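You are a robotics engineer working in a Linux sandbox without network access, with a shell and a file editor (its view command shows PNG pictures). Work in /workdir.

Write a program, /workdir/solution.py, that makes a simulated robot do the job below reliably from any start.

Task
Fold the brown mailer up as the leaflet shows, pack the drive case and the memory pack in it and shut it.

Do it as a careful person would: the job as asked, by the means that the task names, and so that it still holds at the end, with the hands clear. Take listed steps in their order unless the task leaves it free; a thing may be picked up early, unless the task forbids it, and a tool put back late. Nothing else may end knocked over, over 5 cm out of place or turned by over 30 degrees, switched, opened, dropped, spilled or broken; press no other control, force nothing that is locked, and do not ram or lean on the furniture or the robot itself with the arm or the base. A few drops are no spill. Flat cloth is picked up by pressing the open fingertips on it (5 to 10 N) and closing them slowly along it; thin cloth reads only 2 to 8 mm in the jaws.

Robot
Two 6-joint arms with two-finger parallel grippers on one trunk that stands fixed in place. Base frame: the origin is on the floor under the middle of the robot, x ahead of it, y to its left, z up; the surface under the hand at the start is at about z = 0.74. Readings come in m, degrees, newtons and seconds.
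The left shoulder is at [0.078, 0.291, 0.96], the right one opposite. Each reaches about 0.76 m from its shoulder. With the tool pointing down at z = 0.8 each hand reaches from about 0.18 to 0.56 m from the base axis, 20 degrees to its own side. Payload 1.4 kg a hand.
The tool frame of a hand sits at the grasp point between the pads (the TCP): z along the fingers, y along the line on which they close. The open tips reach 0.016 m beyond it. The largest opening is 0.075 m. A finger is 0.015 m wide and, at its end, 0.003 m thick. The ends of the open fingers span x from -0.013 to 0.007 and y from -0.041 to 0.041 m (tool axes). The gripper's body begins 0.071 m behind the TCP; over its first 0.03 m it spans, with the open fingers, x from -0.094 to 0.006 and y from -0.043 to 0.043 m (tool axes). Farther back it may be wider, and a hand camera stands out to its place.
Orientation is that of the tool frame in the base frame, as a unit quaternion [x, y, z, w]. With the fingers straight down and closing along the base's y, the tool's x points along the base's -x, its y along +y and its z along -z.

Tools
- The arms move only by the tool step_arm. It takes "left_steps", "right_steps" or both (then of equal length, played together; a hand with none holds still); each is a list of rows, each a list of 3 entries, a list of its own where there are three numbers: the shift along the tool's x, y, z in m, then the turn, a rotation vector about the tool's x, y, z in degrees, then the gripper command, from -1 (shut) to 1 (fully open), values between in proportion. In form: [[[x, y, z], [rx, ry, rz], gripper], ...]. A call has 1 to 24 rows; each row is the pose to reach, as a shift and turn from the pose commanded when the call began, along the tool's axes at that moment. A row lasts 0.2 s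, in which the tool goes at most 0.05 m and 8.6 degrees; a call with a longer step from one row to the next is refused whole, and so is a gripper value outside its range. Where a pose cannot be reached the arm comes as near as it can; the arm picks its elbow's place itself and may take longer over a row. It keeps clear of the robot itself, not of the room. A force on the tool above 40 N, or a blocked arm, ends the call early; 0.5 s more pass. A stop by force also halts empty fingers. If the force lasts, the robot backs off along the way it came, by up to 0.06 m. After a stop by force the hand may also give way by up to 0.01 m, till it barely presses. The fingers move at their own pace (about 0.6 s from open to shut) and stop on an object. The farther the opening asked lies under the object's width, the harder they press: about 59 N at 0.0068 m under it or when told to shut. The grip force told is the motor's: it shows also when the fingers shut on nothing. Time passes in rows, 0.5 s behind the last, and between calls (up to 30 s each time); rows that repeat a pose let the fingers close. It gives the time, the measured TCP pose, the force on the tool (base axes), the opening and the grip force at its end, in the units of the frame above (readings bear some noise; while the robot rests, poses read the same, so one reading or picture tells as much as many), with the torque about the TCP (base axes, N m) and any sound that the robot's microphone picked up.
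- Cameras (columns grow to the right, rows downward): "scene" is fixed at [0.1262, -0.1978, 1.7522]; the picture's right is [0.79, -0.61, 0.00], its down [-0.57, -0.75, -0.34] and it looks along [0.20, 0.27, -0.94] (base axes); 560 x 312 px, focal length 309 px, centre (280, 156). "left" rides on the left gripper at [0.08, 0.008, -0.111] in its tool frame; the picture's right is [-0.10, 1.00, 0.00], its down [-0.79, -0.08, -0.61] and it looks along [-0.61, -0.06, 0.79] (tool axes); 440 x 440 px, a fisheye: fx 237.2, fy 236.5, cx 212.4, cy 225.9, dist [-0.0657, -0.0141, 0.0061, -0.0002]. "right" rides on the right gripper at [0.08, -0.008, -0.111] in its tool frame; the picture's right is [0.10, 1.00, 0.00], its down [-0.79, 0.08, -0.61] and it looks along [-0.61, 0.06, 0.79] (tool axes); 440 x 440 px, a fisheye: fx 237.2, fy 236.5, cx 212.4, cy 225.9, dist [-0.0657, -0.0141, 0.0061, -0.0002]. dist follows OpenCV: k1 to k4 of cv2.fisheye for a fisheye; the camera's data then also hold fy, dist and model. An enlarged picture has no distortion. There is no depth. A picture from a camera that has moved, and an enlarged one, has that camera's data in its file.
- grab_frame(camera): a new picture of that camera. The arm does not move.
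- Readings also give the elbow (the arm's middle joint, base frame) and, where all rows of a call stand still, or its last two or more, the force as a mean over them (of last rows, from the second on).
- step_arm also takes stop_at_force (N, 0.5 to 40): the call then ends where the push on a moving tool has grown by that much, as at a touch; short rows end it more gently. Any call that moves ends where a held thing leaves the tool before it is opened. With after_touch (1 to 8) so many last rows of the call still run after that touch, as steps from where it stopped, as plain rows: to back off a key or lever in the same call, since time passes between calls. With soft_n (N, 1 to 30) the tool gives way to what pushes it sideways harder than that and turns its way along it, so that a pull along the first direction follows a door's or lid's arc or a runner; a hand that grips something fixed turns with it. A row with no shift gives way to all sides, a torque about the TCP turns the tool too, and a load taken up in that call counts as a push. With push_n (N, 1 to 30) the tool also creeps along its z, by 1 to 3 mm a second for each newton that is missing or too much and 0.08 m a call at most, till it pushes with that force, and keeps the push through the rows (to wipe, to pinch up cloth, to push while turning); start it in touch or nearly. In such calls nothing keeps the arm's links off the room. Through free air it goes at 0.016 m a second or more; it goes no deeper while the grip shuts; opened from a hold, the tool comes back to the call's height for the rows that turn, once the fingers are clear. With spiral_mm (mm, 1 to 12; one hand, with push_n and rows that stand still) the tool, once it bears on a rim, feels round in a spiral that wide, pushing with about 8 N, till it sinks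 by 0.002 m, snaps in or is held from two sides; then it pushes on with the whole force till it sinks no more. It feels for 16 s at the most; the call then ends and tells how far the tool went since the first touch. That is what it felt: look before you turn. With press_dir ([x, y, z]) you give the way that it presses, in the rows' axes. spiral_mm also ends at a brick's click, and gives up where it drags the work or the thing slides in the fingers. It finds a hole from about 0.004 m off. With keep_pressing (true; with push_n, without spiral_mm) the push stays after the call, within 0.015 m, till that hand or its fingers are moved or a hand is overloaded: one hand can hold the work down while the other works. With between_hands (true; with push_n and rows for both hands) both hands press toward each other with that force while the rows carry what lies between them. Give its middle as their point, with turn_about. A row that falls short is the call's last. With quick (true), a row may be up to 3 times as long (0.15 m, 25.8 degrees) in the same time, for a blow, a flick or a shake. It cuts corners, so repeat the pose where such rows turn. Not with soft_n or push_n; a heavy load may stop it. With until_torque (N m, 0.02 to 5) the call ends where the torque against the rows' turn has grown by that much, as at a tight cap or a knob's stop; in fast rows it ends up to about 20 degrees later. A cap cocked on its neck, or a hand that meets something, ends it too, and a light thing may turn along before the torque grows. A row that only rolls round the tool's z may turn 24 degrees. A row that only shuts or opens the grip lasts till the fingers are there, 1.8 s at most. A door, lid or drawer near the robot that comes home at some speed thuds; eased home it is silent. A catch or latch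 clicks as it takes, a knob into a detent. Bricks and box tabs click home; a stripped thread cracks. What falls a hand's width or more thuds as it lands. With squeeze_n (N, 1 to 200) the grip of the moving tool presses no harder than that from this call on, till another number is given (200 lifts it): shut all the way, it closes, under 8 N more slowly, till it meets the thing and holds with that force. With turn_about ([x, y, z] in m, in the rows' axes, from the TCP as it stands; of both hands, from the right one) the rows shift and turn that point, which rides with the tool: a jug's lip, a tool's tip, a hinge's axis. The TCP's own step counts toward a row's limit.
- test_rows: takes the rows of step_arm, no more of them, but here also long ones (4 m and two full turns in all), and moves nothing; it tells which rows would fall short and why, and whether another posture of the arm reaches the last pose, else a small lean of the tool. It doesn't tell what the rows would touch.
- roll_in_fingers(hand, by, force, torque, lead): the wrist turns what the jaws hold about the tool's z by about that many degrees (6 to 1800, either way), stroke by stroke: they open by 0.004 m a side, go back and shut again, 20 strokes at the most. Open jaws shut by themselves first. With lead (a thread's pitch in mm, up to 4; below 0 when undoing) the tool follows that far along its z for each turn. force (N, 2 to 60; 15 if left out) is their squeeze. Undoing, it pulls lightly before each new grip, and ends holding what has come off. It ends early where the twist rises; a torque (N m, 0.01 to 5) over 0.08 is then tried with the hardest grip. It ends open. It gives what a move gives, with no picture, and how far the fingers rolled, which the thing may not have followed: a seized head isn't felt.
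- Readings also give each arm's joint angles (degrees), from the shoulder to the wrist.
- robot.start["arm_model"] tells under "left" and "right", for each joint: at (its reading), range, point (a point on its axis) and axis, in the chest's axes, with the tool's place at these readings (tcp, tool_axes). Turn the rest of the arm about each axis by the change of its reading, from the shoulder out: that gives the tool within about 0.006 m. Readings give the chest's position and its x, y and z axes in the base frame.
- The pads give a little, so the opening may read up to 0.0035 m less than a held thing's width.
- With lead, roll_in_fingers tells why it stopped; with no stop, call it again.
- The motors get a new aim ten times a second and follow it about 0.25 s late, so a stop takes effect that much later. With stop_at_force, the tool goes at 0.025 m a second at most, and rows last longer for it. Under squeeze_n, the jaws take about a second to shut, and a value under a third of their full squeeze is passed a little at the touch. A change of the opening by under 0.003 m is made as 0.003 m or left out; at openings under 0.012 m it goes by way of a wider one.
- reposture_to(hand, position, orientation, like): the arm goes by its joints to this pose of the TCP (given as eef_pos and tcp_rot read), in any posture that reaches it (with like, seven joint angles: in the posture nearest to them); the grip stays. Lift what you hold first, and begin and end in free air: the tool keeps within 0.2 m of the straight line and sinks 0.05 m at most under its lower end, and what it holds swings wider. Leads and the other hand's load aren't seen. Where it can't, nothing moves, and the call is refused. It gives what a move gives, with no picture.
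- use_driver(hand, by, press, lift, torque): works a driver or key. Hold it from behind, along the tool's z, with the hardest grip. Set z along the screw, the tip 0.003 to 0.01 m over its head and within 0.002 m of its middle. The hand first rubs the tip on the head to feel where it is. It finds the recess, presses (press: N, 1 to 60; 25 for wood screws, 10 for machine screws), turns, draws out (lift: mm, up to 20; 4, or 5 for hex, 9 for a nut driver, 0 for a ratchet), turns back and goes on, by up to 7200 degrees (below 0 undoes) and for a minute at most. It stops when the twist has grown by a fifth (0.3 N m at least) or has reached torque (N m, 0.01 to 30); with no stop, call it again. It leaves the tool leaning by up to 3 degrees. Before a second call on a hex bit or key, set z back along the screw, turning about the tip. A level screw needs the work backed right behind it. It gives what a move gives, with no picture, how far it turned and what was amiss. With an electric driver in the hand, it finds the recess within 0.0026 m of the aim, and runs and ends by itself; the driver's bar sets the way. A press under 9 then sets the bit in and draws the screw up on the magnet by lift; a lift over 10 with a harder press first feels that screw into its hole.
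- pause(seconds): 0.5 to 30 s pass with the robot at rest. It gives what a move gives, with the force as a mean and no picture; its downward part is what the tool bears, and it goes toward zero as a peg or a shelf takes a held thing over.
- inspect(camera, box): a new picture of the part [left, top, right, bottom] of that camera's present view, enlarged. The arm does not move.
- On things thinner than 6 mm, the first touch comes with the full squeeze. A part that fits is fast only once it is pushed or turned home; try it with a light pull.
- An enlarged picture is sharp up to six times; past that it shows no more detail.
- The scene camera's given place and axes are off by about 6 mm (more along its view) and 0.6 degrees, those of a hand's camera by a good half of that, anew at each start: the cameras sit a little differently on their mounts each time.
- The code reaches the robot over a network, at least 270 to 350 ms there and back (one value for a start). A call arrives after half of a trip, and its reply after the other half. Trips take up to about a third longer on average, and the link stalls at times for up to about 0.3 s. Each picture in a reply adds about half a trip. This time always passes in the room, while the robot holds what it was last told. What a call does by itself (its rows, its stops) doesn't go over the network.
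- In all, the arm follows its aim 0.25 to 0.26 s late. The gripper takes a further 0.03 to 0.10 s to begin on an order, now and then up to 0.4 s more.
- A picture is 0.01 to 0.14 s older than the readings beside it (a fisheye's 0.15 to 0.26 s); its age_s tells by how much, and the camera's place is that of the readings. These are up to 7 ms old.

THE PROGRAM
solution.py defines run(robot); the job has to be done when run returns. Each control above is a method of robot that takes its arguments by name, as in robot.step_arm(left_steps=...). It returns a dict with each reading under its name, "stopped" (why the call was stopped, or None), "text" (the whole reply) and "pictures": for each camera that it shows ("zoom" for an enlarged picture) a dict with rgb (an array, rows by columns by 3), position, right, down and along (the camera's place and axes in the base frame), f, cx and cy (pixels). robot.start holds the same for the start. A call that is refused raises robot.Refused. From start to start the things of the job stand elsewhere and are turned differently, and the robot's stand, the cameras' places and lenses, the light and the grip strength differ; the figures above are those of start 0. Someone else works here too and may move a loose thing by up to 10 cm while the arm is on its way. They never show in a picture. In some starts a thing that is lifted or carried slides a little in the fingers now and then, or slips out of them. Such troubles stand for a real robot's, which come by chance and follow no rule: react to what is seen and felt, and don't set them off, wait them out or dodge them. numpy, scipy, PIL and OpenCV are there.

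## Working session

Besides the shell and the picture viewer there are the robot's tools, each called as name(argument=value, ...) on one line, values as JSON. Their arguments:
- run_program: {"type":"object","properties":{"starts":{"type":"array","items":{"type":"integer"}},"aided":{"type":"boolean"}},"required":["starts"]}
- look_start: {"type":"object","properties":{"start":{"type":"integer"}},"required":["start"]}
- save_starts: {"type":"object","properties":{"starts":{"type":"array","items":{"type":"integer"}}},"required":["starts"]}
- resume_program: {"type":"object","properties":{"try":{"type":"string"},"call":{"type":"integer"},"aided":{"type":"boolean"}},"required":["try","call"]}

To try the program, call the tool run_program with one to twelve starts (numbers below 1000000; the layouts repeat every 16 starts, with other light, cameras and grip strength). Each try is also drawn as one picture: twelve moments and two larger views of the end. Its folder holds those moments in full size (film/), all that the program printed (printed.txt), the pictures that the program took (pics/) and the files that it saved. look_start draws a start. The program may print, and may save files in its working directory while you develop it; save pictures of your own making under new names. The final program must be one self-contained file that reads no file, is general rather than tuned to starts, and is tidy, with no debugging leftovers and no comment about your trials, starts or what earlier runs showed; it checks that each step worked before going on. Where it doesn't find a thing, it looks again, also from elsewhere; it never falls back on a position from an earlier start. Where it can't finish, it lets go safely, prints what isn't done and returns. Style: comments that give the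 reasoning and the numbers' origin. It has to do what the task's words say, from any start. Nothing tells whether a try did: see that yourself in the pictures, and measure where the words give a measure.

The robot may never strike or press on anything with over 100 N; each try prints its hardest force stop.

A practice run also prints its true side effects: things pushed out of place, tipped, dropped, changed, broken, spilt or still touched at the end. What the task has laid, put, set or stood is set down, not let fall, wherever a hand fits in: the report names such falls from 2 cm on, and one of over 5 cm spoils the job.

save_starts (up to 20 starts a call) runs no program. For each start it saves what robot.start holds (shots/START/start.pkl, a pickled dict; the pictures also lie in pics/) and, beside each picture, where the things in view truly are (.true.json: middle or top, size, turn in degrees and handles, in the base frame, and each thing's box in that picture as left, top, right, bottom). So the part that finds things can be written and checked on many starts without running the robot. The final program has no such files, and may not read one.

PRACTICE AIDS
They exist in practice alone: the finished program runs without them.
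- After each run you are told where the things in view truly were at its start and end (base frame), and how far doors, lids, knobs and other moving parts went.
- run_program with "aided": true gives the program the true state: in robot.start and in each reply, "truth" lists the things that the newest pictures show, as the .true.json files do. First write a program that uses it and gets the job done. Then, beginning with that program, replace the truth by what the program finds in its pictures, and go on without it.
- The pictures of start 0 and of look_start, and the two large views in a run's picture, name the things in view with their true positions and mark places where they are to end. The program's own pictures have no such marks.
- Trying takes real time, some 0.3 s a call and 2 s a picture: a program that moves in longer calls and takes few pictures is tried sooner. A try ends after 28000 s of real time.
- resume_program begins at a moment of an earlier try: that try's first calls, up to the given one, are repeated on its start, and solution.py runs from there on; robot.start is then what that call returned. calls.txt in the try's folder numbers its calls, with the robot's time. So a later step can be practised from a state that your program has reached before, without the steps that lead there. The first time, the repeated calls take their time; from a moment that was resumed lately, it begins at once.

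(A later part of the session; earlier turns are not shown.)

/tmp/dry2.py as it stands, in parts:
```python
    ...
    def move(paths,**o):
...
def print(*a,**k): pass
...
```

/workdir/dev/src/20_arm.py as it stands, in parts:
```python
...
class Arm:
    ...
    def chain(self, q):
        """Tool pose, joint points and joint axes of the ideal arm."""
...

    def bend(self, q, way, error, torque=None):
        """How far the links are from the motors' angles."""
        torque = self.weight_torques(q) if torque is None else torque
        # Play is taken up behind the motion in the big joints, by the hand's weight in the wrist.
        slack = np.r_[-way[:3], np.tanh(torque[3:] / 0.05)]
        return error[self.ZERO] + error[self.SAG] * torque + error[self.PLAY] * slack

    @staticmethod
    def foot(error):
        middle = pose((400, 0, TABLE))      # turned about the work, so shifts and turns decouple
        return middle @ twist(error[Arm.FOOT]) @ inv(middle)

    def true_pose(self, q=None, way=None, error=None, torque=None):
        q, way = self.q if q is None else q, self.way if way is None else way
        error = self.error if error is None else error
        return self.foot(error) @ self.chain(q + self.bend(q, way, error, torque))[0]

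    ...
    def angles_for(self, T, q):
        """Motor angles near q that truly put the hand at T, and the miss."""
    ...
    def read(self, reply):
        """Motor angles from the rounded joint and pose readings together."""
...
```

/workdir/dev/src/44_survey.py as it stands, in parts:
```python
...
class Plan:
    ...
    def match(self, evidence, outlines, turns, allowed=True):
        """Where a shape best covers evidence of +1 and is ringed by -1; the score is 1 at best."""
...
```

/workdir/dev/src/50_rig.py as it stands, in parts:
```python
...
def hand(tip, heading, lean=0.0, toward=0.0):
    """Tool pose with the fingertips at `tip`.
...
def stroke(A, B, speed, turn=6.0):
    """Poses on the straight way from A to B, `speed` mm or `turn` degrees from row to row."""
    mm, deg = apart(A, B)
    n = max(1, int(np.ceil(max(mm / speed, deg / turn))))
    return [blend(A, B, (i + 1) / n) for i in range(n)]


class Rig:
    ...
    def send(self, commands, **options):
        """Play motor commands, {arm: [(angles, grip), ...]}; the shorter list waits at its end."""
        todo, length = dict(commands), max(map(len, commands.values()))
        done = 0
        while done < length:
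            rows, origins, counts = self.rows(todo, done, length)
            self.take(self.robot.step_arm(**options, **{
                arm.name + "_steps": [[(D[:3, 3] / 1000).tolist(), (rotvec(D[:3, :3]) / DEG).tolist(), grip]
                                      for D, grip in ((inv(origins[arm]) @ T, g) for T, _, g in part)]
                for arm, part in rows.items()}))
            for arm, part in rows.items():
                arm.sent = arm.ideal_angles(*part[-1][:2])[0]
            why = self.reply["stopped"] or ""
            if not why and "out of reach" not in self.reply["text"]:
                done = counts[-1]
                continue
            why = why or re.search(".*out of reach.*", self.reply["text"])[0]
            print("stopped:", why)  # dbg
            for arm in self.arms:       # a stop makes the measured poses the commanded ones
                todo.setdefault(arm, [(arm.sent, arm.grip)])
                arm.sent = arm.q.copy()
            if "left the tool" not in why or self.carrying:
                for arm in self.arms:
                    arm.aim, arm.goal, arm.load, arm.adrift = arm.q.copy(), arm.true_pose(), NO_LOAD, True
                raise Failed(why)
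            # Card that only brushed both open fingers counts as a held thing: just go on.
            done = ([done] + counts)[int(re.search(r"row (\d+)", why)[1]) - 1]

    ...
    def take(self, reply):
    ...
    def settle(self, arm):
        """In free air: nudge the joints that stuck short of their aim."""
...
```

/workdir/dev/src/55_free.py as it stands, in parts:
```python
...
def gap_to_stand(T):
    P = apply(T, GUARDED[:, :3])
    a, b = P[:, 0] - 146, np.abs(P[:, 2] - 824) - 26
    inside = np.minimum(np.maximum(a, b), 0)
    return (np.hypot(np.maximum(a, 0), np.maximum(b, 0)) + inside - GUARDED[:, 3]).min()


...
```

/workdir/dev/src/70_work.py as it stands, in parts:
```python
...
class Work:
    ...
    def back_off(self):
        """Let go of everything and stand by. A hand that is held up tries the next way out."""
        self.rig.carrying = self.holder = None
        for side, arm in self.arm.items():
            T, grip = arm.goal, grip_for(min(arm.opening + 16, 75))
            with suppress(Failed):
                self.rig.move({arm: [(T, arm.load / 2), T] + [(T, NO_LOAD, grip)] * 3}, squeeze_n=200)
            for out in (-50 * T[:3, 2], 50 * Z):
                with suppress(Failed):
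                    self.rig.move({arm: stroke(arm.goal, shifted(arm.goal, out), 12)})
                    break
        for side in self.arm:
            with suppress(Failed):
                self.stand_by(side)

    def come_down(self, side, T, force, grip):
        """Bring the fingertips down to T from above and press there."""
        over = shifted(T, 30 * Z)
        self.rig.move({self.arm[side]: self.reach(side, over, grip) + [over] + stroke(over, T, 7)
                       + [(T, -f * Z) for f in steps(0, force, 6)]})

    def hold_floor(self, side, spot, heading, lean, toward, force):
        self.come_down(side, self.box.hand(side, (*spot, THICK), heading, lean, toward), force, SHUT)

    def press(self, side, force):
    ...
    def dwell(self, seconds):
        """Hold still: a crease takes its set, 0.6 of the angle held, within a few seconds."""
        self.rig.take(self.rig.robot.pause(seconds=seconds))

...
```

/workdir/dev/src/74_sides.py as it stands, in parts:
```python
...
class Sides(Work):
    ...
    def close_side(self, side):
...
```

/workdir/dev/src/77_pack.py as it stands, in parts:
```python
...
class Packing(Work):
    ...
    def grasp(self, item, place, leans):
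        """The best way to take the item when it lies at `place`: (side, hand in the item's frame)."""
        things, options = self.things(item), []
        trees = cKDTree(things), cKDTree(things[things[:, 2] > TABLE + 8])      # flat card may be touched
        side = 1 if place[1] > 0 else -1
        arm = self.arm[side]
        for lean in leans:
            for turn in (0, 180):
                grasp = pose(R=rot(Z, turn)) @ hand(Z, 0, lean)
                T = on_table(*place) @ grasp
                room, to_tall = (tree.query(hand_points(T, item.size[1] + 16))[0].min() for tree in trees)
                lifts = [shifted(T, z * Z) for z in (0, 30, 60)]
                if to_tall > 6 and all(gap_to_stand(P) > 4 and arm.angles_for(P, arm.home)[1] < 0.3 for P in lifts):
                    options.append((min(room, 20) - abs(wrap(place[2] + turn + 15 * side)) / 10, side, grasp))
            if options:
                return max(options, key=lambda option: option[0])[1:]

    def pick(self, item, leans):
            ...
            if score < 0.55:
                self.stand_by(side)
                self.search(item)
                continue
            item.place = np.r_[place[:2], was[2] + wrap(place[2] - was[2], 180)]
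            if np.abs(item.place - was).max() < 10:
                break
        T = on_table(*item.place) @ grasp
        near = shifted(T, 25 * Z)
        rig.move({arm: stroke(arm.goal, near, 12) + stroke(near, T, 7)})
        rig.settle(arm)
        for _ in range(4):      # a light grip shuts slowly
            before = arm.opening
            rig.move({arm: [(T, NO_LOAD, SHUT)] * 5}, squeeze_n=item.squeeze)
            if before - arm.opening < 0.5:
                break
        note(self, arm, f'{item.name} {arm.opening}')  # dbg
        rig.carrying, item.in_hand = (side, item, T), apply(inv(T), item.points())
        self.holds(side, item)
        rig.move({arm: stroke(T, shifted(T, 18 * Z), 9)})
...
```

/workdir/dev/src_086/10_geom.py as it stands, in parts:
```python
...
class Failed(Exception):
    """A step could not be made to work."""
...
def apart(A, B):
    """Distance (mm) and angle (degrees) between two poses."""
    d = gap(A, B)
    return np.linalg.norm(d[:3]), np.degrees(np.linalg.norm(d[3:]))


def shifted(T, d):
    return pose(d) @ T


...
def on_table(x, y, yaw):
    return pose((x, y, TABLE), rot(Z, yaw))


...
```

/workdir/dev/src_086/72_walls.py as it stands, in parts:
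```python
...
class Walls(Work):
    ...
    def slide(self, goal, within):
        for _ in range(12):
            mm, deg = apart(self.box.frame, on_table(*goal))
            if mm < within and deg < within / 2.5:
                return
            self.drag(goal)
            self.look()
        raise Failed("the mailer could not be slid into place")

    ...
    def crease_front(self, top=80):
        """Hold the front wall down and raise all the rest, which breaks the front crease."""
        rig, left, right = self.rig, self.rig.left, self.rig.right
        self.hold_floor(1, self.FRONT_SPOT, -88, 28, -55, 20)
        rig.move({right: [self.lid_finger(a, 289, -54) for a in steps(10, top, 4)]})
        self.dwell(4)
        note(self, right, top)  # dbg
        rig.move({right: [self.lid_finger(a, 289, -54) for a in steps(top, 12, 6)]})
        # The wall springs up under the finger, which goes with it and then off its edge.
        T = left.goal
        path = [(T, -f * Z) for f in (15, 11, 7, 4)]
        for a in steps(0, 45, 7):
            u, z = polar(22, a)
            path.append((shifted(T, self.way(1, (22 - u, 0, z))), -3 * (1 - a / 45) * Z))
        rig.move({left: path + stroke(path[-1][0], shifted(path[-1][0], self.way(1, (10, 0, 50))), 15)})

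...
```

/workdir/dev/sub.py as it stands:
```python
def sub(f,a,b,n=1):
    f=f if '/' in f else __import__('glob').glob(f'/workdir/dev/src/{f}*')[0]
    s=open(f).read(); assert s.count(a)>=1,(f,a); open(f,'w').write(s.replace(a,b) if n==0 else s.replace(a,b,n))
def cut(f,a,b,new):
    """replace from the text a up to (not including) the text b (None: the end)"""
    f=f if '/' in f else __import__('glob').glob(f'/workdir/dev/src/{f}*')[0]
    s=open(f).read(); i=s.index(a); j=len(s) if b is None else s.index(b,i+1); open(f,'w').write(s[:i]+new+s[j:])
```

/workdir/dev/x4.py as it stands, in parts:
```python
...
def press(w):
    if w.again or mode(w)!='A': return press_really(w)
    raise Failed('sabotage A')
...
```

```bash
cd /workdir && cat > /tmp/e.py <<'E'
exec(open('/workdir/dev/sub.py').read())
sub('50','''            for arm in self.arms:       # a stop makes the measured poses the commanded ones
                todo.setdefault(arm, [(arm.sent, arm.grip)])
                arm.sent = arm.q.copy()
            if "left the tool" not in why or self.carrying:
                for arm in self.arms:
                    arm.aim, arm.goal, arm.load, arm.adrift = arm.q.copy(), arm.true_pose(), NO_LOAD, True
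                raise Failed(why)
''','''            for arm in self.arms:       # a stop makes the measured poses the commanded ones
                todo.setdefault(arm, [(arm.sent, arm.grip)])
                arm.sent = arm.q.copy()
            if "left the tool" not in why or self.carrying:
                self.halted()
                raise Failed(why)
''')
sub('50','''    @staticmethod
    def rows(''','''    def halted(self):
        for arm in self.arms:
            arm.sent, arm.aim, arm.goal = arm.q.copy(), arm.q.copy(), arm.true_pose()
            arm.load, arm.adrift = NO_LOAD, True

    def pause(self, seconds):
        self.take(self.robot.pause(seconds=seconds))
        if self.reply["stopped"]:
            print("stopped:", self.reply["stopped"])  # dbg
            self.halted()

    @staticmethod
    def rows(''')
sub('70','self.rig.take(self.rig.robot.pause(seconds=seconds))','self.rig.pause(seconds)')
sub('70','''[(T, NO_LOAD, grip)] * 3}, squeeze_n=200)''','''[(T, NO_LOAD, grip)] * 3})''')
sub('70','''        self.come_down(side, self.box.hand(side, (*spot, THICK), heading, lean, toward), force, SHUT)
''','''        """Hold flat card down. Each millimetre of error in height adds a newton, so the reading has the last word."""
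        self.come_down(side, self.box.hand(side, (*spot, THICK), heading, lean, toward), force, SHUT)
        excess = self.arm[side].force[2] - force
        if abs(excess) > 2.5:
            self.press(side, force - np.clip(excess, -8, 12))
''')
sub('72','''        for _ in range(12):
            mm, deg = apart(self.box.frame, on_table(*goal))
            if mm < within and deg < within / 2.5:
''','''        for drags in range(12):
            mm, deg = apart(self.box.frame, on_table(*goal))
            if max(mm, 2.5 * deg) < within + max(drags - 4, 0):
''')
sub('72','self.FRONT_SPOT, -88, 28, -55, 20)','self.FRONT_SPOT, -88, 28, -55, 19)')
sub('77','''                lifts = [shifted(T, z * Z) for z in (0, 30, 60)]
                if to_tall > 6 and all(gap_to_stand(P) > 4 and arm.angles_for(P, arm.home)[1] < 0.3 for P in lifts):
''','''                lifts = (arm.angles_for(shifted(T, z * Z), arm.home) for z in (0, 30, 60))
                # Near the arm's own foot the robot keeps 16 mm farther off its stand.
                if to_tall > 6 and all(miss < 0.3 and gap_to_stand(arm.chain(q)[0]) > 24 for q, miss in lifts):
''')
sub('77','''        near = shifted(T, 25 * Z)
        rig.move({arm: stroke(arm.goal, near, 12) + stroke(near, T, 7)})
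        rig.settle(arm)
''','''        near, low = shifted(T, 25 * Z), shifted(T, 8 * Z)
        rig.move({arm: stroke(arm.goal, near, 12) + stroke(near, low, 7)})
        rig.settle(arm)
        rig.move({arm: stroke(low, T, 4)})
''')
E
python3 /tmp/e.py; cat dev/src/74_sides.py; grep -n -A42 "^--- fold_earsL" runs/093_start117/out.txt | cut -c1-170; grep -B3 -A8 "crease+14" runs/093_start117/out.txt | cut -c1-170
```

```text
# ------------------------------------------------------------------ ears and side walls

class Sides(Work):
    """Leaflet, steps 3 to 5, first on the left and then on the right."""

    def pinch_front(self, side):
        """Take the standing front wall from above; that holds the mailer and keeps the wall up."""
        T = self.box.hand(side, (-54.5, 57, 40), -90, 31, -90)
        over = T @ pose(-60 * Z)
        self.rig.move({self.arm[side]: self.reach(side, over, grip_for(56)) + [over] + stroke(over, T, 12)
                       + [(T, NO_LOAD, SHUT)] * 6})
        self.pinched(side, "the front wall")

    def ear_finger(self, wall, side, deg, clear=0.0):
        """Shut fingers against the outside of an ear that is folded by `deg`."""
        ear, along = (wall + " ear", side), np.interp(deg, (85, 125), (126, 133))
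        # Past a right angle the push would lay the back wall over, so by then the finger is low down.
        spot = (-82 if wall == "front" else np.interp(deg, (50, 115), (80, 70)), side * along, -4 - clear)
        at = apply(self.box.panel_poses({ear: deg}, np.eye(4))[ear], spot) * (1, side, 1)
        if wall == "front":
            return self.box.hand(side, at, -85, 46, -80)
        return self.box.hand(side, at, np.interp(deg, (0, 118, 146), (-12, 32, 46)), 50,
                             np.interp(deg, (0, 118, 146), (-100, -56, -42)))

    def fold_ear(self, wall, side, top):
        rig, arm = self.rig, self.arm[side]
        now = self.box.fold[wall + " ear", side]

        def push(deg):
            T, ahead = (self.ear_finger(wall, side, deg, c) for c in (0, -1))
            return T, 1.6 * (ahead - T)[:3, 3]

        first = self.ear_finger(wall, side, now, 14)
        before = shifted(first, self.way(side, (0, 45, 35)))
        rig.move({arm: self.reach(side, before, SHUT) + stroke(before, first, 15)})
        rig.move({arm: [push(a) for a in steps(now, top, 8)] + [push(top)]})
        self.dwell(5)
        note(self, arm, 'dwelt')  # dbg
        path = [self.ear_finger(wall, side, a) for a in steps(top, 75, 12)]
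        rig.move({arm: path + stroke(path[-1], shifted(path[-1], self.way(side, (0, 65, 55))), 20)})

    def nudge_lid(self, side):
        """Push the lid upright by a wing, so that the back wall stands as steep as it can."""
        def at(deg, v=108):
            u, z = polar(123, deg)
            return self.box.hand(side, (54 + u, v, z), 0, 55, -90)

        first = self.box.fold["back"] - 15
        beside = at(first, 165)
        self.rig.move({self.arm[side]: self.reach(side, beside, SHUT) + stroke(beside, at(first), 20)
                       + [at(a) for a in (*steps(first, 93, 4), *steps(93, 77, 3))] + stroke(at(77), at(68, 165), 20)})

    def side_hand(self, side, v, z, opening, lean):
        """Fingers across a side wall, the end of the outer one's pad at (v, z)."""
        T = self.box.hand(side, (-22, v, z), 0, lean, -90, (0, opening / 2, TIP))
        tip = apply(T, (0, side * opening / 2, TIP))
        R = rot(self.way(1, -Y), np.interp(v, (105, 145), (18, 0)))     # keeps the motor off the lid
        return pose(tip - R @ tip, R) @ T

    def side_rows(self, side, rows):
        """Waypoints from rows of (v, z, opening, lean, push along v, push along z)."""
        return [(self.side_hand(side, *row[:4]), self.way(side, (0, *row[4:])), grip_for(row[2]))
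                for row in rows]

    def get_under_side(self, side):
        """Slide the shut fingers along the table till they are under the outer wall."""
        first = self.side_hand(side, 238, 6, 0, 50)
        over = shifted(first, 60 * Z)
        self.rig.move({self.arm[side]: self.reach(side, over, SHUT) + stroke(over, first, 15) + self.side_rows(
            side, [(v, 6, 0, 50, np.interp(v, (150, 180), (-2, 0)), 0) for v in steps(238, 150, 11)])})

    def raise_side(self, side):
        """Push the outer wall upright."""
        rows = []
        for a in steps(8, 92, 7):
            (v, z), (dv, dz) = polar(53, a), polar(1, a + 90)
            rows.append((93 + v - 4 * dv, 1.4 + z - 4 * dz, 0, 53, 2.5 * dv, 2.5 * dz))
        self.rig.move({self.arm[side]: self.side_rows(side, rows)})
        self.dwell(3)

    def roll_side(self, side):
        """One finger rolls the inner wall over the ears and down while the other keeps the outer up."""
        rig, arm = self.rig, self.arm[side]

        def by_inner(v, z, opening, lean, *push):
            dv, dz = polar(opening, -lean)
            return (v + dv, z + dz, opening, lean, *push)

        first = 86 + 0.65 * (self.box.fold["top", side] + self.box.fold["inner", side])
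        v, z = polar(17, first)
        rig.move({arm: self.side_rows(side, [by_inner(*row, 55, -2, lift) for *row, lift in (
            (96, 60, 6, 1.3), (96, 68, 14, 1.3), (95, 74, 22, 1.3), (93 + v, 62.6 + z, 30, 1), (93 + v, 62.6 + z, 30, 0.5))])})
        note(self, arm, 'up', (0, -side * arm.opening / 2, TIP))  # dbg
        over = []
        for a in steps(first, 215, 7):
            r, lean = np.interp(a, (first, 180), (17, 22)), np.interp(a, (120, 160, 215), (55, 40, 0))
            v, z = polar(r, a)
            opening = max(30 * (a < 170), (np.interp(a, (160, 190), (7, 0.5)) - v) / np.cos(lean * DEG))
            dv, dz = polar(np.interp(a - first, (0, 25), (2.5, 150 / r)), a + 88)
            over.append(by_inner(93 + v, 62.6 + z, opening, lean, min(dv, -1), dz))
        for i in range(0, len(over), 3):
            rig.move({arm: self.side_rows(side, over[i:i + 3])})
            note(self, arm, i, (0, -side * arm.opening / 2, TIP))  # dbg
        self.box.fold.update({("top", side): 55, ("inner", side): 45})      # if it were let go now

    def clamp_side(self, side):
        """Reach down both faces of the rolled wall and squeeze; gripped higher up, the tabs jam on the floor."""
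        rig, arm = self.rig, self.arm[side]
        deep = self.side_hand(side, 95, 17, 32, 0)
        for force in (1.5, 3, 4.5):
            rig.move({arm: [(T, -force * Z, grip_for(32)) for T in stroke(arm.goal, deep, 6) + [deep] * 2]})
            note(self, arm, 'deep', (0, side * arm.opening / 2, TIP))  # dbg
            rig.move({arm: [(self.side_hand(side, 95, 17, g, 0), -Z, SHUT) for g in (24, 15, 9, 9, 9)]})
            note(self, arm, f'shut {arm.opening}')  # dbg
            if 7 < arm.opening < 10.5:      # three layers of card
                return
        raise Failed("the side wall did not close round the ears")

    def click_tabs(self, side):
        """Push the inner wall down in a loosened grip, and rock it till its tabs find their slots."""
        rig, arm, heard = self.rig, self.arm[side], self.rig.clicks

        def rocked(deg, torque, force):
            T = self.side_hand(side, 95 + 0.8 * deg, 17, 9 + 0.8 * deg, -deg)
            return T, np.r_[-force * Z, torque * side * self.way(1, X)]

        rig.move({arm: [rocked(0, 0, f) for f in (0, 0, 5, 10, 15, 20)]}, squeeze_n=18)
        for deg, torque in ((1, 0.5), (2, 0.9), (4, 1.0), (6, 1.0), (9, 1.0)):
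            rig.move({arm: [rocked(deg, torque, 20)] * 2})
            note(self, arm, deg)  # dbg
            if rig.clicks > heard:
                break
        rig.move({arm: [rocked(0, torque * f, 20 * f) for f in (0.7, 0.4, 0, 0)]})
        rig.move({arm: [arm.goal] * 2}, squeeze_n=200)

    def take_side(self, side):
        """Take a finished side wall from above."""
        self.go(side, self.side_hand(side, 104, 88, 32, 0), grip_for(32))
        self.rig.move({self.arm[side]: [self.side_hand(side, 104, z, 32, 0) for z in steps(88, 45, 10)]})
        self.clamp_side(side)

    def secure(self, side):
        """Hold the mailer on the bench: the right hand by the front wall, the left by its finished side."""
        if self.holder is self.arm[side]:
            return
        if self.holder:             # the left hand has just closed its side and is still shut on it
            self.let_go(-side, 70)
        elif side < 0:
            self.stand_by(1)
            if self.again:
                self.review("front", ("outer", 1))
            self.pinch_front(side)
        else:
            self.review(("outer", -1))
            self.take_side(side)
        self.look({"front": 90, "back": 88})
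        self.hold(side)
        self.carry(BENCH)
        self.press(side, 12.5 - 1.5 * side)
        self.review("back", ("back ear", -side), ("front ear", -side))

    def fold_ears(self, side):
        box = self.box
        self.secure(-side)
        for wall, top in (("back", 146), ("front", 134)):
            ear = wall + " ear", side
            if box.fold[ear] < 60:      # an ear that the finger has kept hold of rests at 82 to 85 degrees
                self.fold_ear(wall, side, top)
                self.look({ear: 83, "back": 86})
                require(box.fold[ear] > 60, "an ear did not stay folded")

    def close_side(self, side):
        rig, box = self.rig, self.box
        self.secure(-side)
        if side > 0:
            self.nudge_lid(side)
            self.look({"back": 87, ("inner", side): box.fold["inner", side]})
            require(box.fold["back"] > 80, "the back wall has sunk back")
            self.get_under_side(side)
        else:                       # this side lies flat, so the mailer is tipped to let the finger under it
            flat = rig.left.goal
            high = self.tipped(np.array([0, 94, 0]), -12, 0) @ flat
            rig.move({rig.left: [flat] + stroke(flat, high, 12, 3)})
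            self.get_under_side(side)
            rig.move({rig.left: stroke(high, flat, 12, 2)})
            self.press(1, 12)
            self.look({("outer", side): 28})
            require(box.fold["outer", side] > 12, "the finger did not get under the side")
        self.raise_side(side)
        self.look({("outer", side): 90})
        require(box.fold["outer", side] > 75, "the side wall did not come up")
        heard = rig.clicks
        self.roll_side(side)
        for _ in range(3):
            self.clamp_side(side)
            self.click_tabs(side)
            if rig.clicks > heard:
                box.fold.update({(part, side): 90 for part in ("outer", "top", "inner")})
                return
        raise Failed("the tabs did not click")

    def press_ridge(self, side):
        """Let go of a side and press its ridge level, on the inner edge, 2 mm in from where the jaws had it.

        The tabs click when they are 1 mm in their slots; some 20 N take them in fully.
        """
        rig, arm = self.rig, self.arm[side]
        middle = side * apply(inv(self.box.frame) @ arm.loaded_pose(), TIP * Z)[1]
        over, T = (self.side_hand(side, middle - 2, z, 0, 0) for z in (76, 66))
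        self.let_go(side, 75)
        rig.move({arm: [(arm.goal, NO_LOAD, SHUT)] * 3 + stroke(arm.goal, over, 6)})
        rig.settle(arm)
        note(self, arm, f'over {middle:.1f}')  # dbg
        rig.move({arm: stroke(over, T, 4) + [(T, -f * Z) for f in steps(0, 22, 3)]})
        self.dwell(3)
        note(self, arm, 'ridge')  # dbg
        self.rise(side, 25)

    def press_home(self):
        """Each hand presses its ridge while the other keeps the mailer from tipping; then the sides must hold."""
        if not self.again:
            self.press_ridge(-1)
            self.take_side(-1)
            self.press_ridge(1)
            self.let_go(-1, 70)
        for side in self.arm:
            self.stand_by(side)
        upright = {("outer", side): 90 for side in self.arm}
        self.look({"lid": 0, **upright})
        require(all(self.box.fold[wall] > 80 for wall in upright), "a side has come open")
        self.box.fold.update(upright)


37:--- fold_earsL t=329 call 158
38-L12 Job.secure+14 [389.3   1.3  -7.4] err [-1.2 -0.9  0.1] front:90(-0) back:86(+1) q 0.83 | front=90
39-L13 Job.review+2 [416.8  -0.2  -0.3] err [-2.3 -0.1  0.1] back:84(+1) beL:-11 feL:-8 q 0.84 | back=83
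40-   dwelt [28.2 56.9 18.2] [-1.  0.  0.] back=78 beL=140
41-L14 Job.fold_ears+7 [417.8  -0.2  -0.1] err [-0.5 -0.1  0.1] beL:85(+3) back:79(+0) q 0.88 | beL=82
42-   dwelt [-22.9  61.4  29.6] [ 1. -1.  1.] feL=144
43-L15 Job.fold_ears+7 [418.2  -0.2  -0.2] err [-0.9 -0.1  0.1] feL:75(-10) back:79(+1) q 0.88 | feL=85
44---- close_sideL t=386 call 183
45-L16 Job.close_side+5 [417.8  -0.1  -0.2] err [-1.4  0.1  0.2] back:88(+1) innerL:4(-5) q 0.86 | back=87
46-L17 Job.close_side+18 [420.1  -7.1  -0.8] err [-0.   1.   0.3] outerL:88(+4) q 0.55 | back=84 feL=89 beL=88 outerL=84 innerL=15
47-   up [-29.2  89.1  81.9] [ 1.  1. -1.] outerL=89 topL=8
48-   0 [-29.7  81.7  80.1] [2. 3. 0.] front=92 topL=16 innerL=24
49-   3 [-30.2  75.8  76.4] [2. 4. 3.] beL=90 topL=30 innerL=31
50-   6 [-30.   71.5  69.6] [1. 2. 5.] topL=56
51-   9 [-29.6  70.9  64.9] [1. 2. 5.] topL=67
52-   12 [-30.4  71.9  57.9] [-2.  2.  7.] topL=69 innerL=53
53-   15 [-29.3  76.6  49.6] [-2.  1.  5.] innerL=84
54-   deep [-21.9  94.   19.6] [ 0. -0.  1.] innerL=87
55-   shut 8.5 [-21.   87.7  17.6] [ 2. -2.  2.] topL=67 innerL=113
56-   1 [-20.8  88.5  17. ] [-0. -0. 17.] 
57-   2 [-19.5  88.5  17. ] [ 1. -2. 18.] 
58-   4 [-20.3  88.2  17.1] [ 0. -1. 18.] 
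59-   6 [-20.7  87.4  16.9] [ 0. -0. 19.] 
60-   9 [-21.7  89.1  16.1] [-1.  0. 18.] 
61-   deep [-24.4  96.6  14.9] [-1.  3.  0.] topL=57 innerL=99
62-   shut 8.3 [-22.   88.1  14.3] [ 2. -2.  1.] topL=62 innerL=118
63-   1 [-20.5  88.2  13.6] [ 1. -2. 16.] 
64-   2 [-20.6  88.9  13.1] [ 1. -2. 15.] 
65-   4 [-20.8  88.2  13.4] [ 1. -2. 16.] 
66-   6 [-21.7  88.2  13.1] [-0. -0. 17.] topL=64 innerL=116
67-   9 [-23.   89.4  12.4] [-1. -0. 16.] 
68-   deep [-24.6  96.   12.4] [-2.  1.  1.] topL=56 innerL=102
69-   shut 8.3 [-22.3  88.4  13.7] [ 2. -2.  2.] topL=61 innerL=119
70-   1 [-21.7  88.3  12.3] [ 1. -1. 16.] 
71-   2 [-21.   88.3  12.3] [ 2. -2. 16.] 
72-   4 [-21.4  87.8  12.2] [ 2. -2. 16.] 
73-   6 [-22.2  87.4  11.8] [ 1. -1. 16.] 
74-   9 [-23.3  88.9  11.4] [-0.  0. 17.] topL=63 innerL=117
75-Trouble in closing the left side: the tabs did not click.
76-  TROUBLE at [] call 231
77-L18 Job.review+2 [420.4 -14.2   0.1] err [-0.3 -1.9  0. ] front:86 outerL:48(-4) q 0.71 | feL=85 beL=82 outerL=52 topL=38 innerL=71
78-L19 Job.secure+14 [417.8 -13.3   0.1] err [-1.5 -1.2  0.3] front:90(+1) back:84(+1) q 0.84 | front=90
79-L20 Job.review+2 [422.   -1.2  -0.3] err [-0.2 -0.3  0.1] back:84(+1) beL:83 feL:68 q 0.86 | 
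L2 Job.slide+6 [385.4  -7.6 -16. ] err [-1.7 -0.   0.2]  q 0.85 | 
L3 Job.crease+9 [386.6  -6.1 -16. ] err [-0.5  1.6  0.2]  q 0.85 | 
   top [ -2.  200.5  43.3] [0. 6. 2.] topL=20 innerL=26
L4 Job.crease+14 [386.3  -6.6 -15.9] err [-0.8  1.9  0.2] innerL:13(+3) q 0.81 | topL=6 innerL=9
L5 Job.crease+20 [384.9  -3.5 -13.1] err [3.8 0.3 0. ] floor:10(+0) innerL:15(+6) q 0.58 | 
   80 [  7.4 -45.9 281.9] [ 2.  1. -0.] front=71 back=9 lid=7
L6 Job.crease+24 [389.6  -0.1  -9.7] err [ 2.  -1.4  0.3] floor:14(-0) front:24(-6) q 0.8 | front=30 back=0 lid=1
   65 [145.1 -54.5 147.9] [ 4. -2. -2.] back=57 lid=10
L7 Job.crease+30 [391.5  -0.2  -7.4] err [ 0.3 -2.1  0.1] front:29(-1) back:27(+1) q 0.88 | back=26 lid=1
--- stand_front t=226 call 111
L8 Job.review+2 [389.6   4.   -7.6] err [-1.6  2.1 -0.2] front:30(-0) q 0.8 | 
   138 [-23.1  53.9  34.8] [-5.  0.  5.] front=137 feL=-4 feR=-4
```

```bash
cd /workdir && cat > dev/rolls.py <<'E'
import glob,re,sys
for f in sorted(glob.glob(f'/workdir/runs/{sys.argv[1]}/out.txt')):
    S={}; side=None; seq=[]
    for l in open(f):
        for k,v in re.findall(r'(\w+)=(-?\d+)',l): S[k]=int(v)
        m=re.match(r'--- close_side(\w)',l)
        if m: side=m[1]
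        m=re.match(r'   (up|\d+|deep|shut [\d.]+) \[(.*?)\] \[(.*?)\]',l)
        if side and m:
            if m[1]=='up': seq=[f"b{S.get('back')} f{S.get('front')} be{S.get('be'+side)} fe{S.get('fe'+side)} |"]
            if seq:
                p=[float(x) for x in m[2].split()]; F=[float(x) for x in m[3].split()]
                if m[1] in ('6','9','12','15'): seq.append(f"({abs(p[1]):.0f},{p[2]:.0f} F{F[2]:.0f} {S.get('outer'+side)}/{S.get('top'+side)}/{S.get('inner'+side)})")
                if m[1].startswith('shut'): print(f[14:-8].replace('_start','/'),side,*seq,f"shut {S.get('top'+side)} b{S.get('back')}"); seq=[]
E
python3 dev/rolls.py '0[89]*' | grep -v "^08[0-4]" | grep " L "; sed -n 1,75p dev/src/40_mailer.py
```

```text
085/100 L b83 f90 be90 fe90 | (70,69 F2 90/59/23) (71,58 F3 88/88/23) (75,51 F6 88/91/44) (77,46 F5 88/91/61) shut 71 b85
085/101 L b85 f90 be90 fe90 | (71,71 F3 90/57/23) (72,59 F4 90/93/23) (71,55 F5 90/97/30) (75,48 F4 90/97/51) shut 70 b85
085/102 L b84 f89 be89 fe89 | (70,70 F3 89/53/31) (72,59 F2 89/88/29) (72,53 F5 89/94/38) (76,47 F3 89/94/55) shut 71 b84
085/104 L b84 f89 be90 fe90 | (71,71 F3 90/56/24) (71,62 F2 90/79/24) (72,56 F7 90/93/27) (75,49 F6 90/96/47) shut 70 b86
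085/106 L b85 f90 be89 fe89 | (71,69 F3 90/52/36) (71,58 F4 90/83/34) (72,52 F5 90/97/38) (76,46 F5 90/97/54) shut 71 b85
085/107 L b84 f90 be90 fe90 | (71,69 F4 90/61/24) (71,58 F3 90/90/22) (71,54 F6 90/94/31) (77,48 F6 90/97/54) shut 70 b86
085/108 L b85 f91 be88 fe89 | (72,67 F2 90/61/31) (72,64 F5 90/68/37) (74,56 F6 90/71/60) (79,48 F4 90/71/85) shut 68 b85
085/109 L b83 f90 be90 fe90 | (70,70 F3 90/58/27) (71,59 F4 90/85/27) (74,52 F6 90/91/46) (76,45 F5 90/94/61) shut 69 b86
085/114 L b83 f90 be90 fe90 | (70,69 F3 90/58/25) (72,58 F3 90/90/25) (73,53 F7 90/93/40) (76,50 F7 90/93/54) shut 69 b85
086/103 L b87 f90 be90 fe90 | (70,70 F2 90/59/24) (73,57 F1 88/96/22) (74,50 F4 88/98/38) (78,45 F4 88/98/56) shut 70 b87
086/105 L b87 f90 be90 fe90 | (70,70 F3 90/61/26) (72,57 F2 90/94/26) (73,52 F5 90/97/36) (75,47 F3 90/97/52) shut 68 b87
086/108 L b87 f90 be90 fe90 | (69,71 F2 90/60/23) (72,57 F2 90/97/23) (72,53 F6 88/97/33) (76,47 F6 88/97/54) shut 69 b87
086/110 L b87 f90 be90 fe90 | (70,67 F2 90/69/19) (72,56 F2 90/98/19) (75,52 F7 90/98/38) (78,47 F6 90/98/55) shut 68 b87
086/111 L b65 f90 be90 fe90 | (70,71 F4 90/49/34) (70,64 F5 90/65/37) (72,58 F9 90/55/73) (73,46 F7 90/45/103) shut 41 b65
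086/111 L b68 f90 be92 fe90 | (76,50 F10 89/36/112) (72,42 F3 89/36/112) shut 38 b68
086/111 L b70 f90 be90 fe90 | (75,50 F8 89/40/108) shut 40 b70
086/111 L b84 f90 be90 fe90 | (78,39 F-0 90/50/114) shut 58 b84
086/114 L b84 f90 be90 fe90 | (71,70 F3 90/58/19) (72,59 F4 90/92/19) (72,54 F4 90/95/28) (74,46 F4 90/97/51) shut 70 b84
087/111 L b87 f90 be90 fe90 | (70,69 F4 90/61/24) (72,57 F3 88/96/24) (75,51 F3 88/94/47) (78,42 F4 88/98/61) shut 70 b87
087/111 L b87 f90 be90 fe90 | shut 80 b87
089/103 L b87 f90 be90 fe90 | (70,69 F3 90/61/25) (72,57 F3 88/95/23) (74,53 F7 88/98/33) (77,47 F5 88/98/54) shut 70 b87
089/110 L b87 f90 be90 fe90 | (72,67 F2 90/71/19) (73,57 F2 90/98/19) (73,54 F6 90/98/28) (76,48 F7 90/98/50) shut 70 b87
089/112 L b85 f90 be90 fe90 | (72,69 F3 90/64/21) (73,58 F2 90/94/21) (73,53 F6 90/98/31) (76,48 F8 90/98/51) shut 68 b85
089/113 L b84 f90 be90 fe90 | (71,66 F3 90/69/22) (72,57 F2 90/92/22) (75,51 F6 90/96/43) (77,47 F6 90/98/55) shut 70 b84
089/114 L b85 f90 be90 fe90 | (71,70 F3 90/58/21) (72,59 F3 90/93/21) (71,54 F5 90/96/30) (74,48 F6 90/96/46) shut 68 b85
089/115 L b84 f90 be90 fe90 | (71,70 F2 90/58/24) (71,59 F3 90/92/24) (71,54 F5 90/96/30) (76,48 F7 90/98/50) shut 68 b84
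089/117 L b87 f90 be90 fe90 | (71,68 F3 90/63/22) (72,58 F3 90/94/22) (72,54 F6 90/98/28) (75,49 F5 90/98/45) shut 68 b87
089/127 L b87 f89 be88 fe89 | (68,71 F3 89/48/34) (73,56 F2 89/93/31) (74,50 F6 89/97/41) (77,44 F2 89/97/60) shut 69 b87
093/103 L b87 f89 be90 fe90 | (69,70 F3 90/58/25) (73,58 F2 90/93/22) (73,52 F6 90/98/34) (76,46 F5 90/98/55) shut 70 b87
093/108 L b86 f90 be90 fe90 | (72,69 F4 90/70/16) (72,60 F5 90/95/16) (71,56 F6 90/98/21) (75,50 F7 90/98/46) shut 71 b86
093/111 L b87 f90 be90 fe90 | (69,73 F3 90/44/33) (71,61 F2 90/75/33) (73,54 F5 90/97/33) (76,48 F4 90/97/52) shut 71 b87
093/114 L b83 f90 be90 fe90 | (70,69 F3 90/59/24) (71,58 F4 90/90/24) (75,52 F4 90/93/42) (76,48 F4 90/96/54) shut 70 b85
093/117 L b84 f90 be88 fe89 | (72,70 F5 89/56/31) (71,65 F5 89/67/31) (72,58 F7 89/69/53) (77,50 F5 89/69/84) shut 67 b84
093/117 L b87 f90 be90 fe90 | (78,37 F2 88/56/106) shut 60 b87
093/117 L b87 f90 be90 fe90 | (78,39 F2 88/55/106) shut 60 b87
093/117 L b87 f90 be90 fe90 | (79,38 F1 88/55/109) shut 59 b87
# ------------------------------------------------------------------ the mailer

# The mailer's frame lies under the middle of its floor: x toward the lid, y to the left, z up.
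# Sizes were measured on rectified pictures of the flat blank.
THICK = 2.8


def mirrored(half):
    return half + [(x, -y) for x, y in reversed(half)]


def make_panels():
    """name: (parent, a point of the crease, the crease's axis, outline in the flat blank)."""
    ear = [(57.3, 90), (57.3, 135.8), (61.2, 139.8), (97, 139.8), (111.2, 114.8), (112.7, 90)]
    panels = {
        "floor": (None, None, -Y, mirrored([(-54, 93), (54, 93)])),
        "front": ("floor", (-54, 0), Y, mirrored(
            [(-104, 1), (-105.5, 5.5), (-109.5, 9.5), (-115, 11), (-115, 90.2), (-54, 90.2)])),
        "back": ("floor", (54, 0), -Y, mirrored([(54, 90.2), (115.2, 90.2)])),
        "lid": ("back", (115.2, 0), -Y, mirrored([(115.2, 82.3), (219.5, 82.3)])),
        "flap": ("lid", (219.5, 0), -Y, mirrored(
            [(219.5, 77.3), (252, 77.3), (260, 75.7), (267.6, 70.5), (272, 63.3), (273.7, 55.5)])),
    }
    for s in (1, -1):
        for name, parent, y, outline in (
                ("front ear", "front", 90, [(-x, y) for x, y in reversed(ear)]),
                ("back ear", "back", 90, ear),
                ("outer", "floor", 93, [(-55.4, 93), (-55.4, 154.4), (55.4, 154.4), (55.4, 93)]),
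                ("top", ("outer", s), 154.2, [(-51.3, 154.2), (-51, 161), (51, 161), (51.3, 154.2)]),
                ("inner", ("top", s), 161, [(-51, 161), (-48.2, 219.8), (48.2, 219.8), (51, 161)]),
                ("wing", "lid", 82, [(118, 82), (119, 90.5), (123, 99.6), (128.4, 107.4),
                                     (136.9, 116.1), (148.6, 125.4), (162, 133.7), (194.3, 133.7),
                                     (212.7, 82)])):
            panels[name, s] = (parent, (0, s * y), s * X, [(x, s * y) for x, y in outline[::s]])
    return panels


PANELS = make_panels()


class Mailer:
    """Where the mailer lies and how far each crease is folded (degrees; 90 in the shut box)."""

    def __init__(self, place):
        self.place = np.array(place, float)         # x, y, and the turn about z in degrees
        self.fold = dict.fromkeys(PANELS, 0.0)
        self.pivot = -54.0      # the floor's own "fold" is its tilt about the line x = pivot

    @property
    def frame(self):
        return on_table(*self.place)

    def hand(self, side, at, heading, lean=0.0, toward=0.0, point=(0, 0, TIP), roll=0.0):
        """As hand(), in the mailer's frame and with the tool's `point` at `at`.

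        The figures are those for the left side; on the right (side -1) all is mirrored.
        """
        T = pose(np.multiply(at, (1, side, 1)), rot(-Y, roll)) @ hand(0 * Z, side * heading, lean, side * toward)
        return self.frame @ T @ pose(TIP * Z - np.multiply(point, (1, side, 1)))

    def panel_poses(self, changes=None, frame=None):
        """For each panel, the pose that takes points of the flat blank to where they are now."""
        fold = {**self.fold, **(changes or {})}
        poses, base = {}, self.frame if frame is None else frame
        for name, (parent, at, axis, _) in PANELS.items():
            R = spin(axis * fold[name] * DEG)
            at = np.array([*at, THICK / 2]) if parent else self.pivot * X
            poses[name] = poses.get(parent, base) @ pose(at - R @ at, R)
        return poses

    def points(self):
        """Points all over the card as it stands."""
        return np.concatenate([apply(T, SHEETS[name]) for name, T in self.panel_poses().items()])
```

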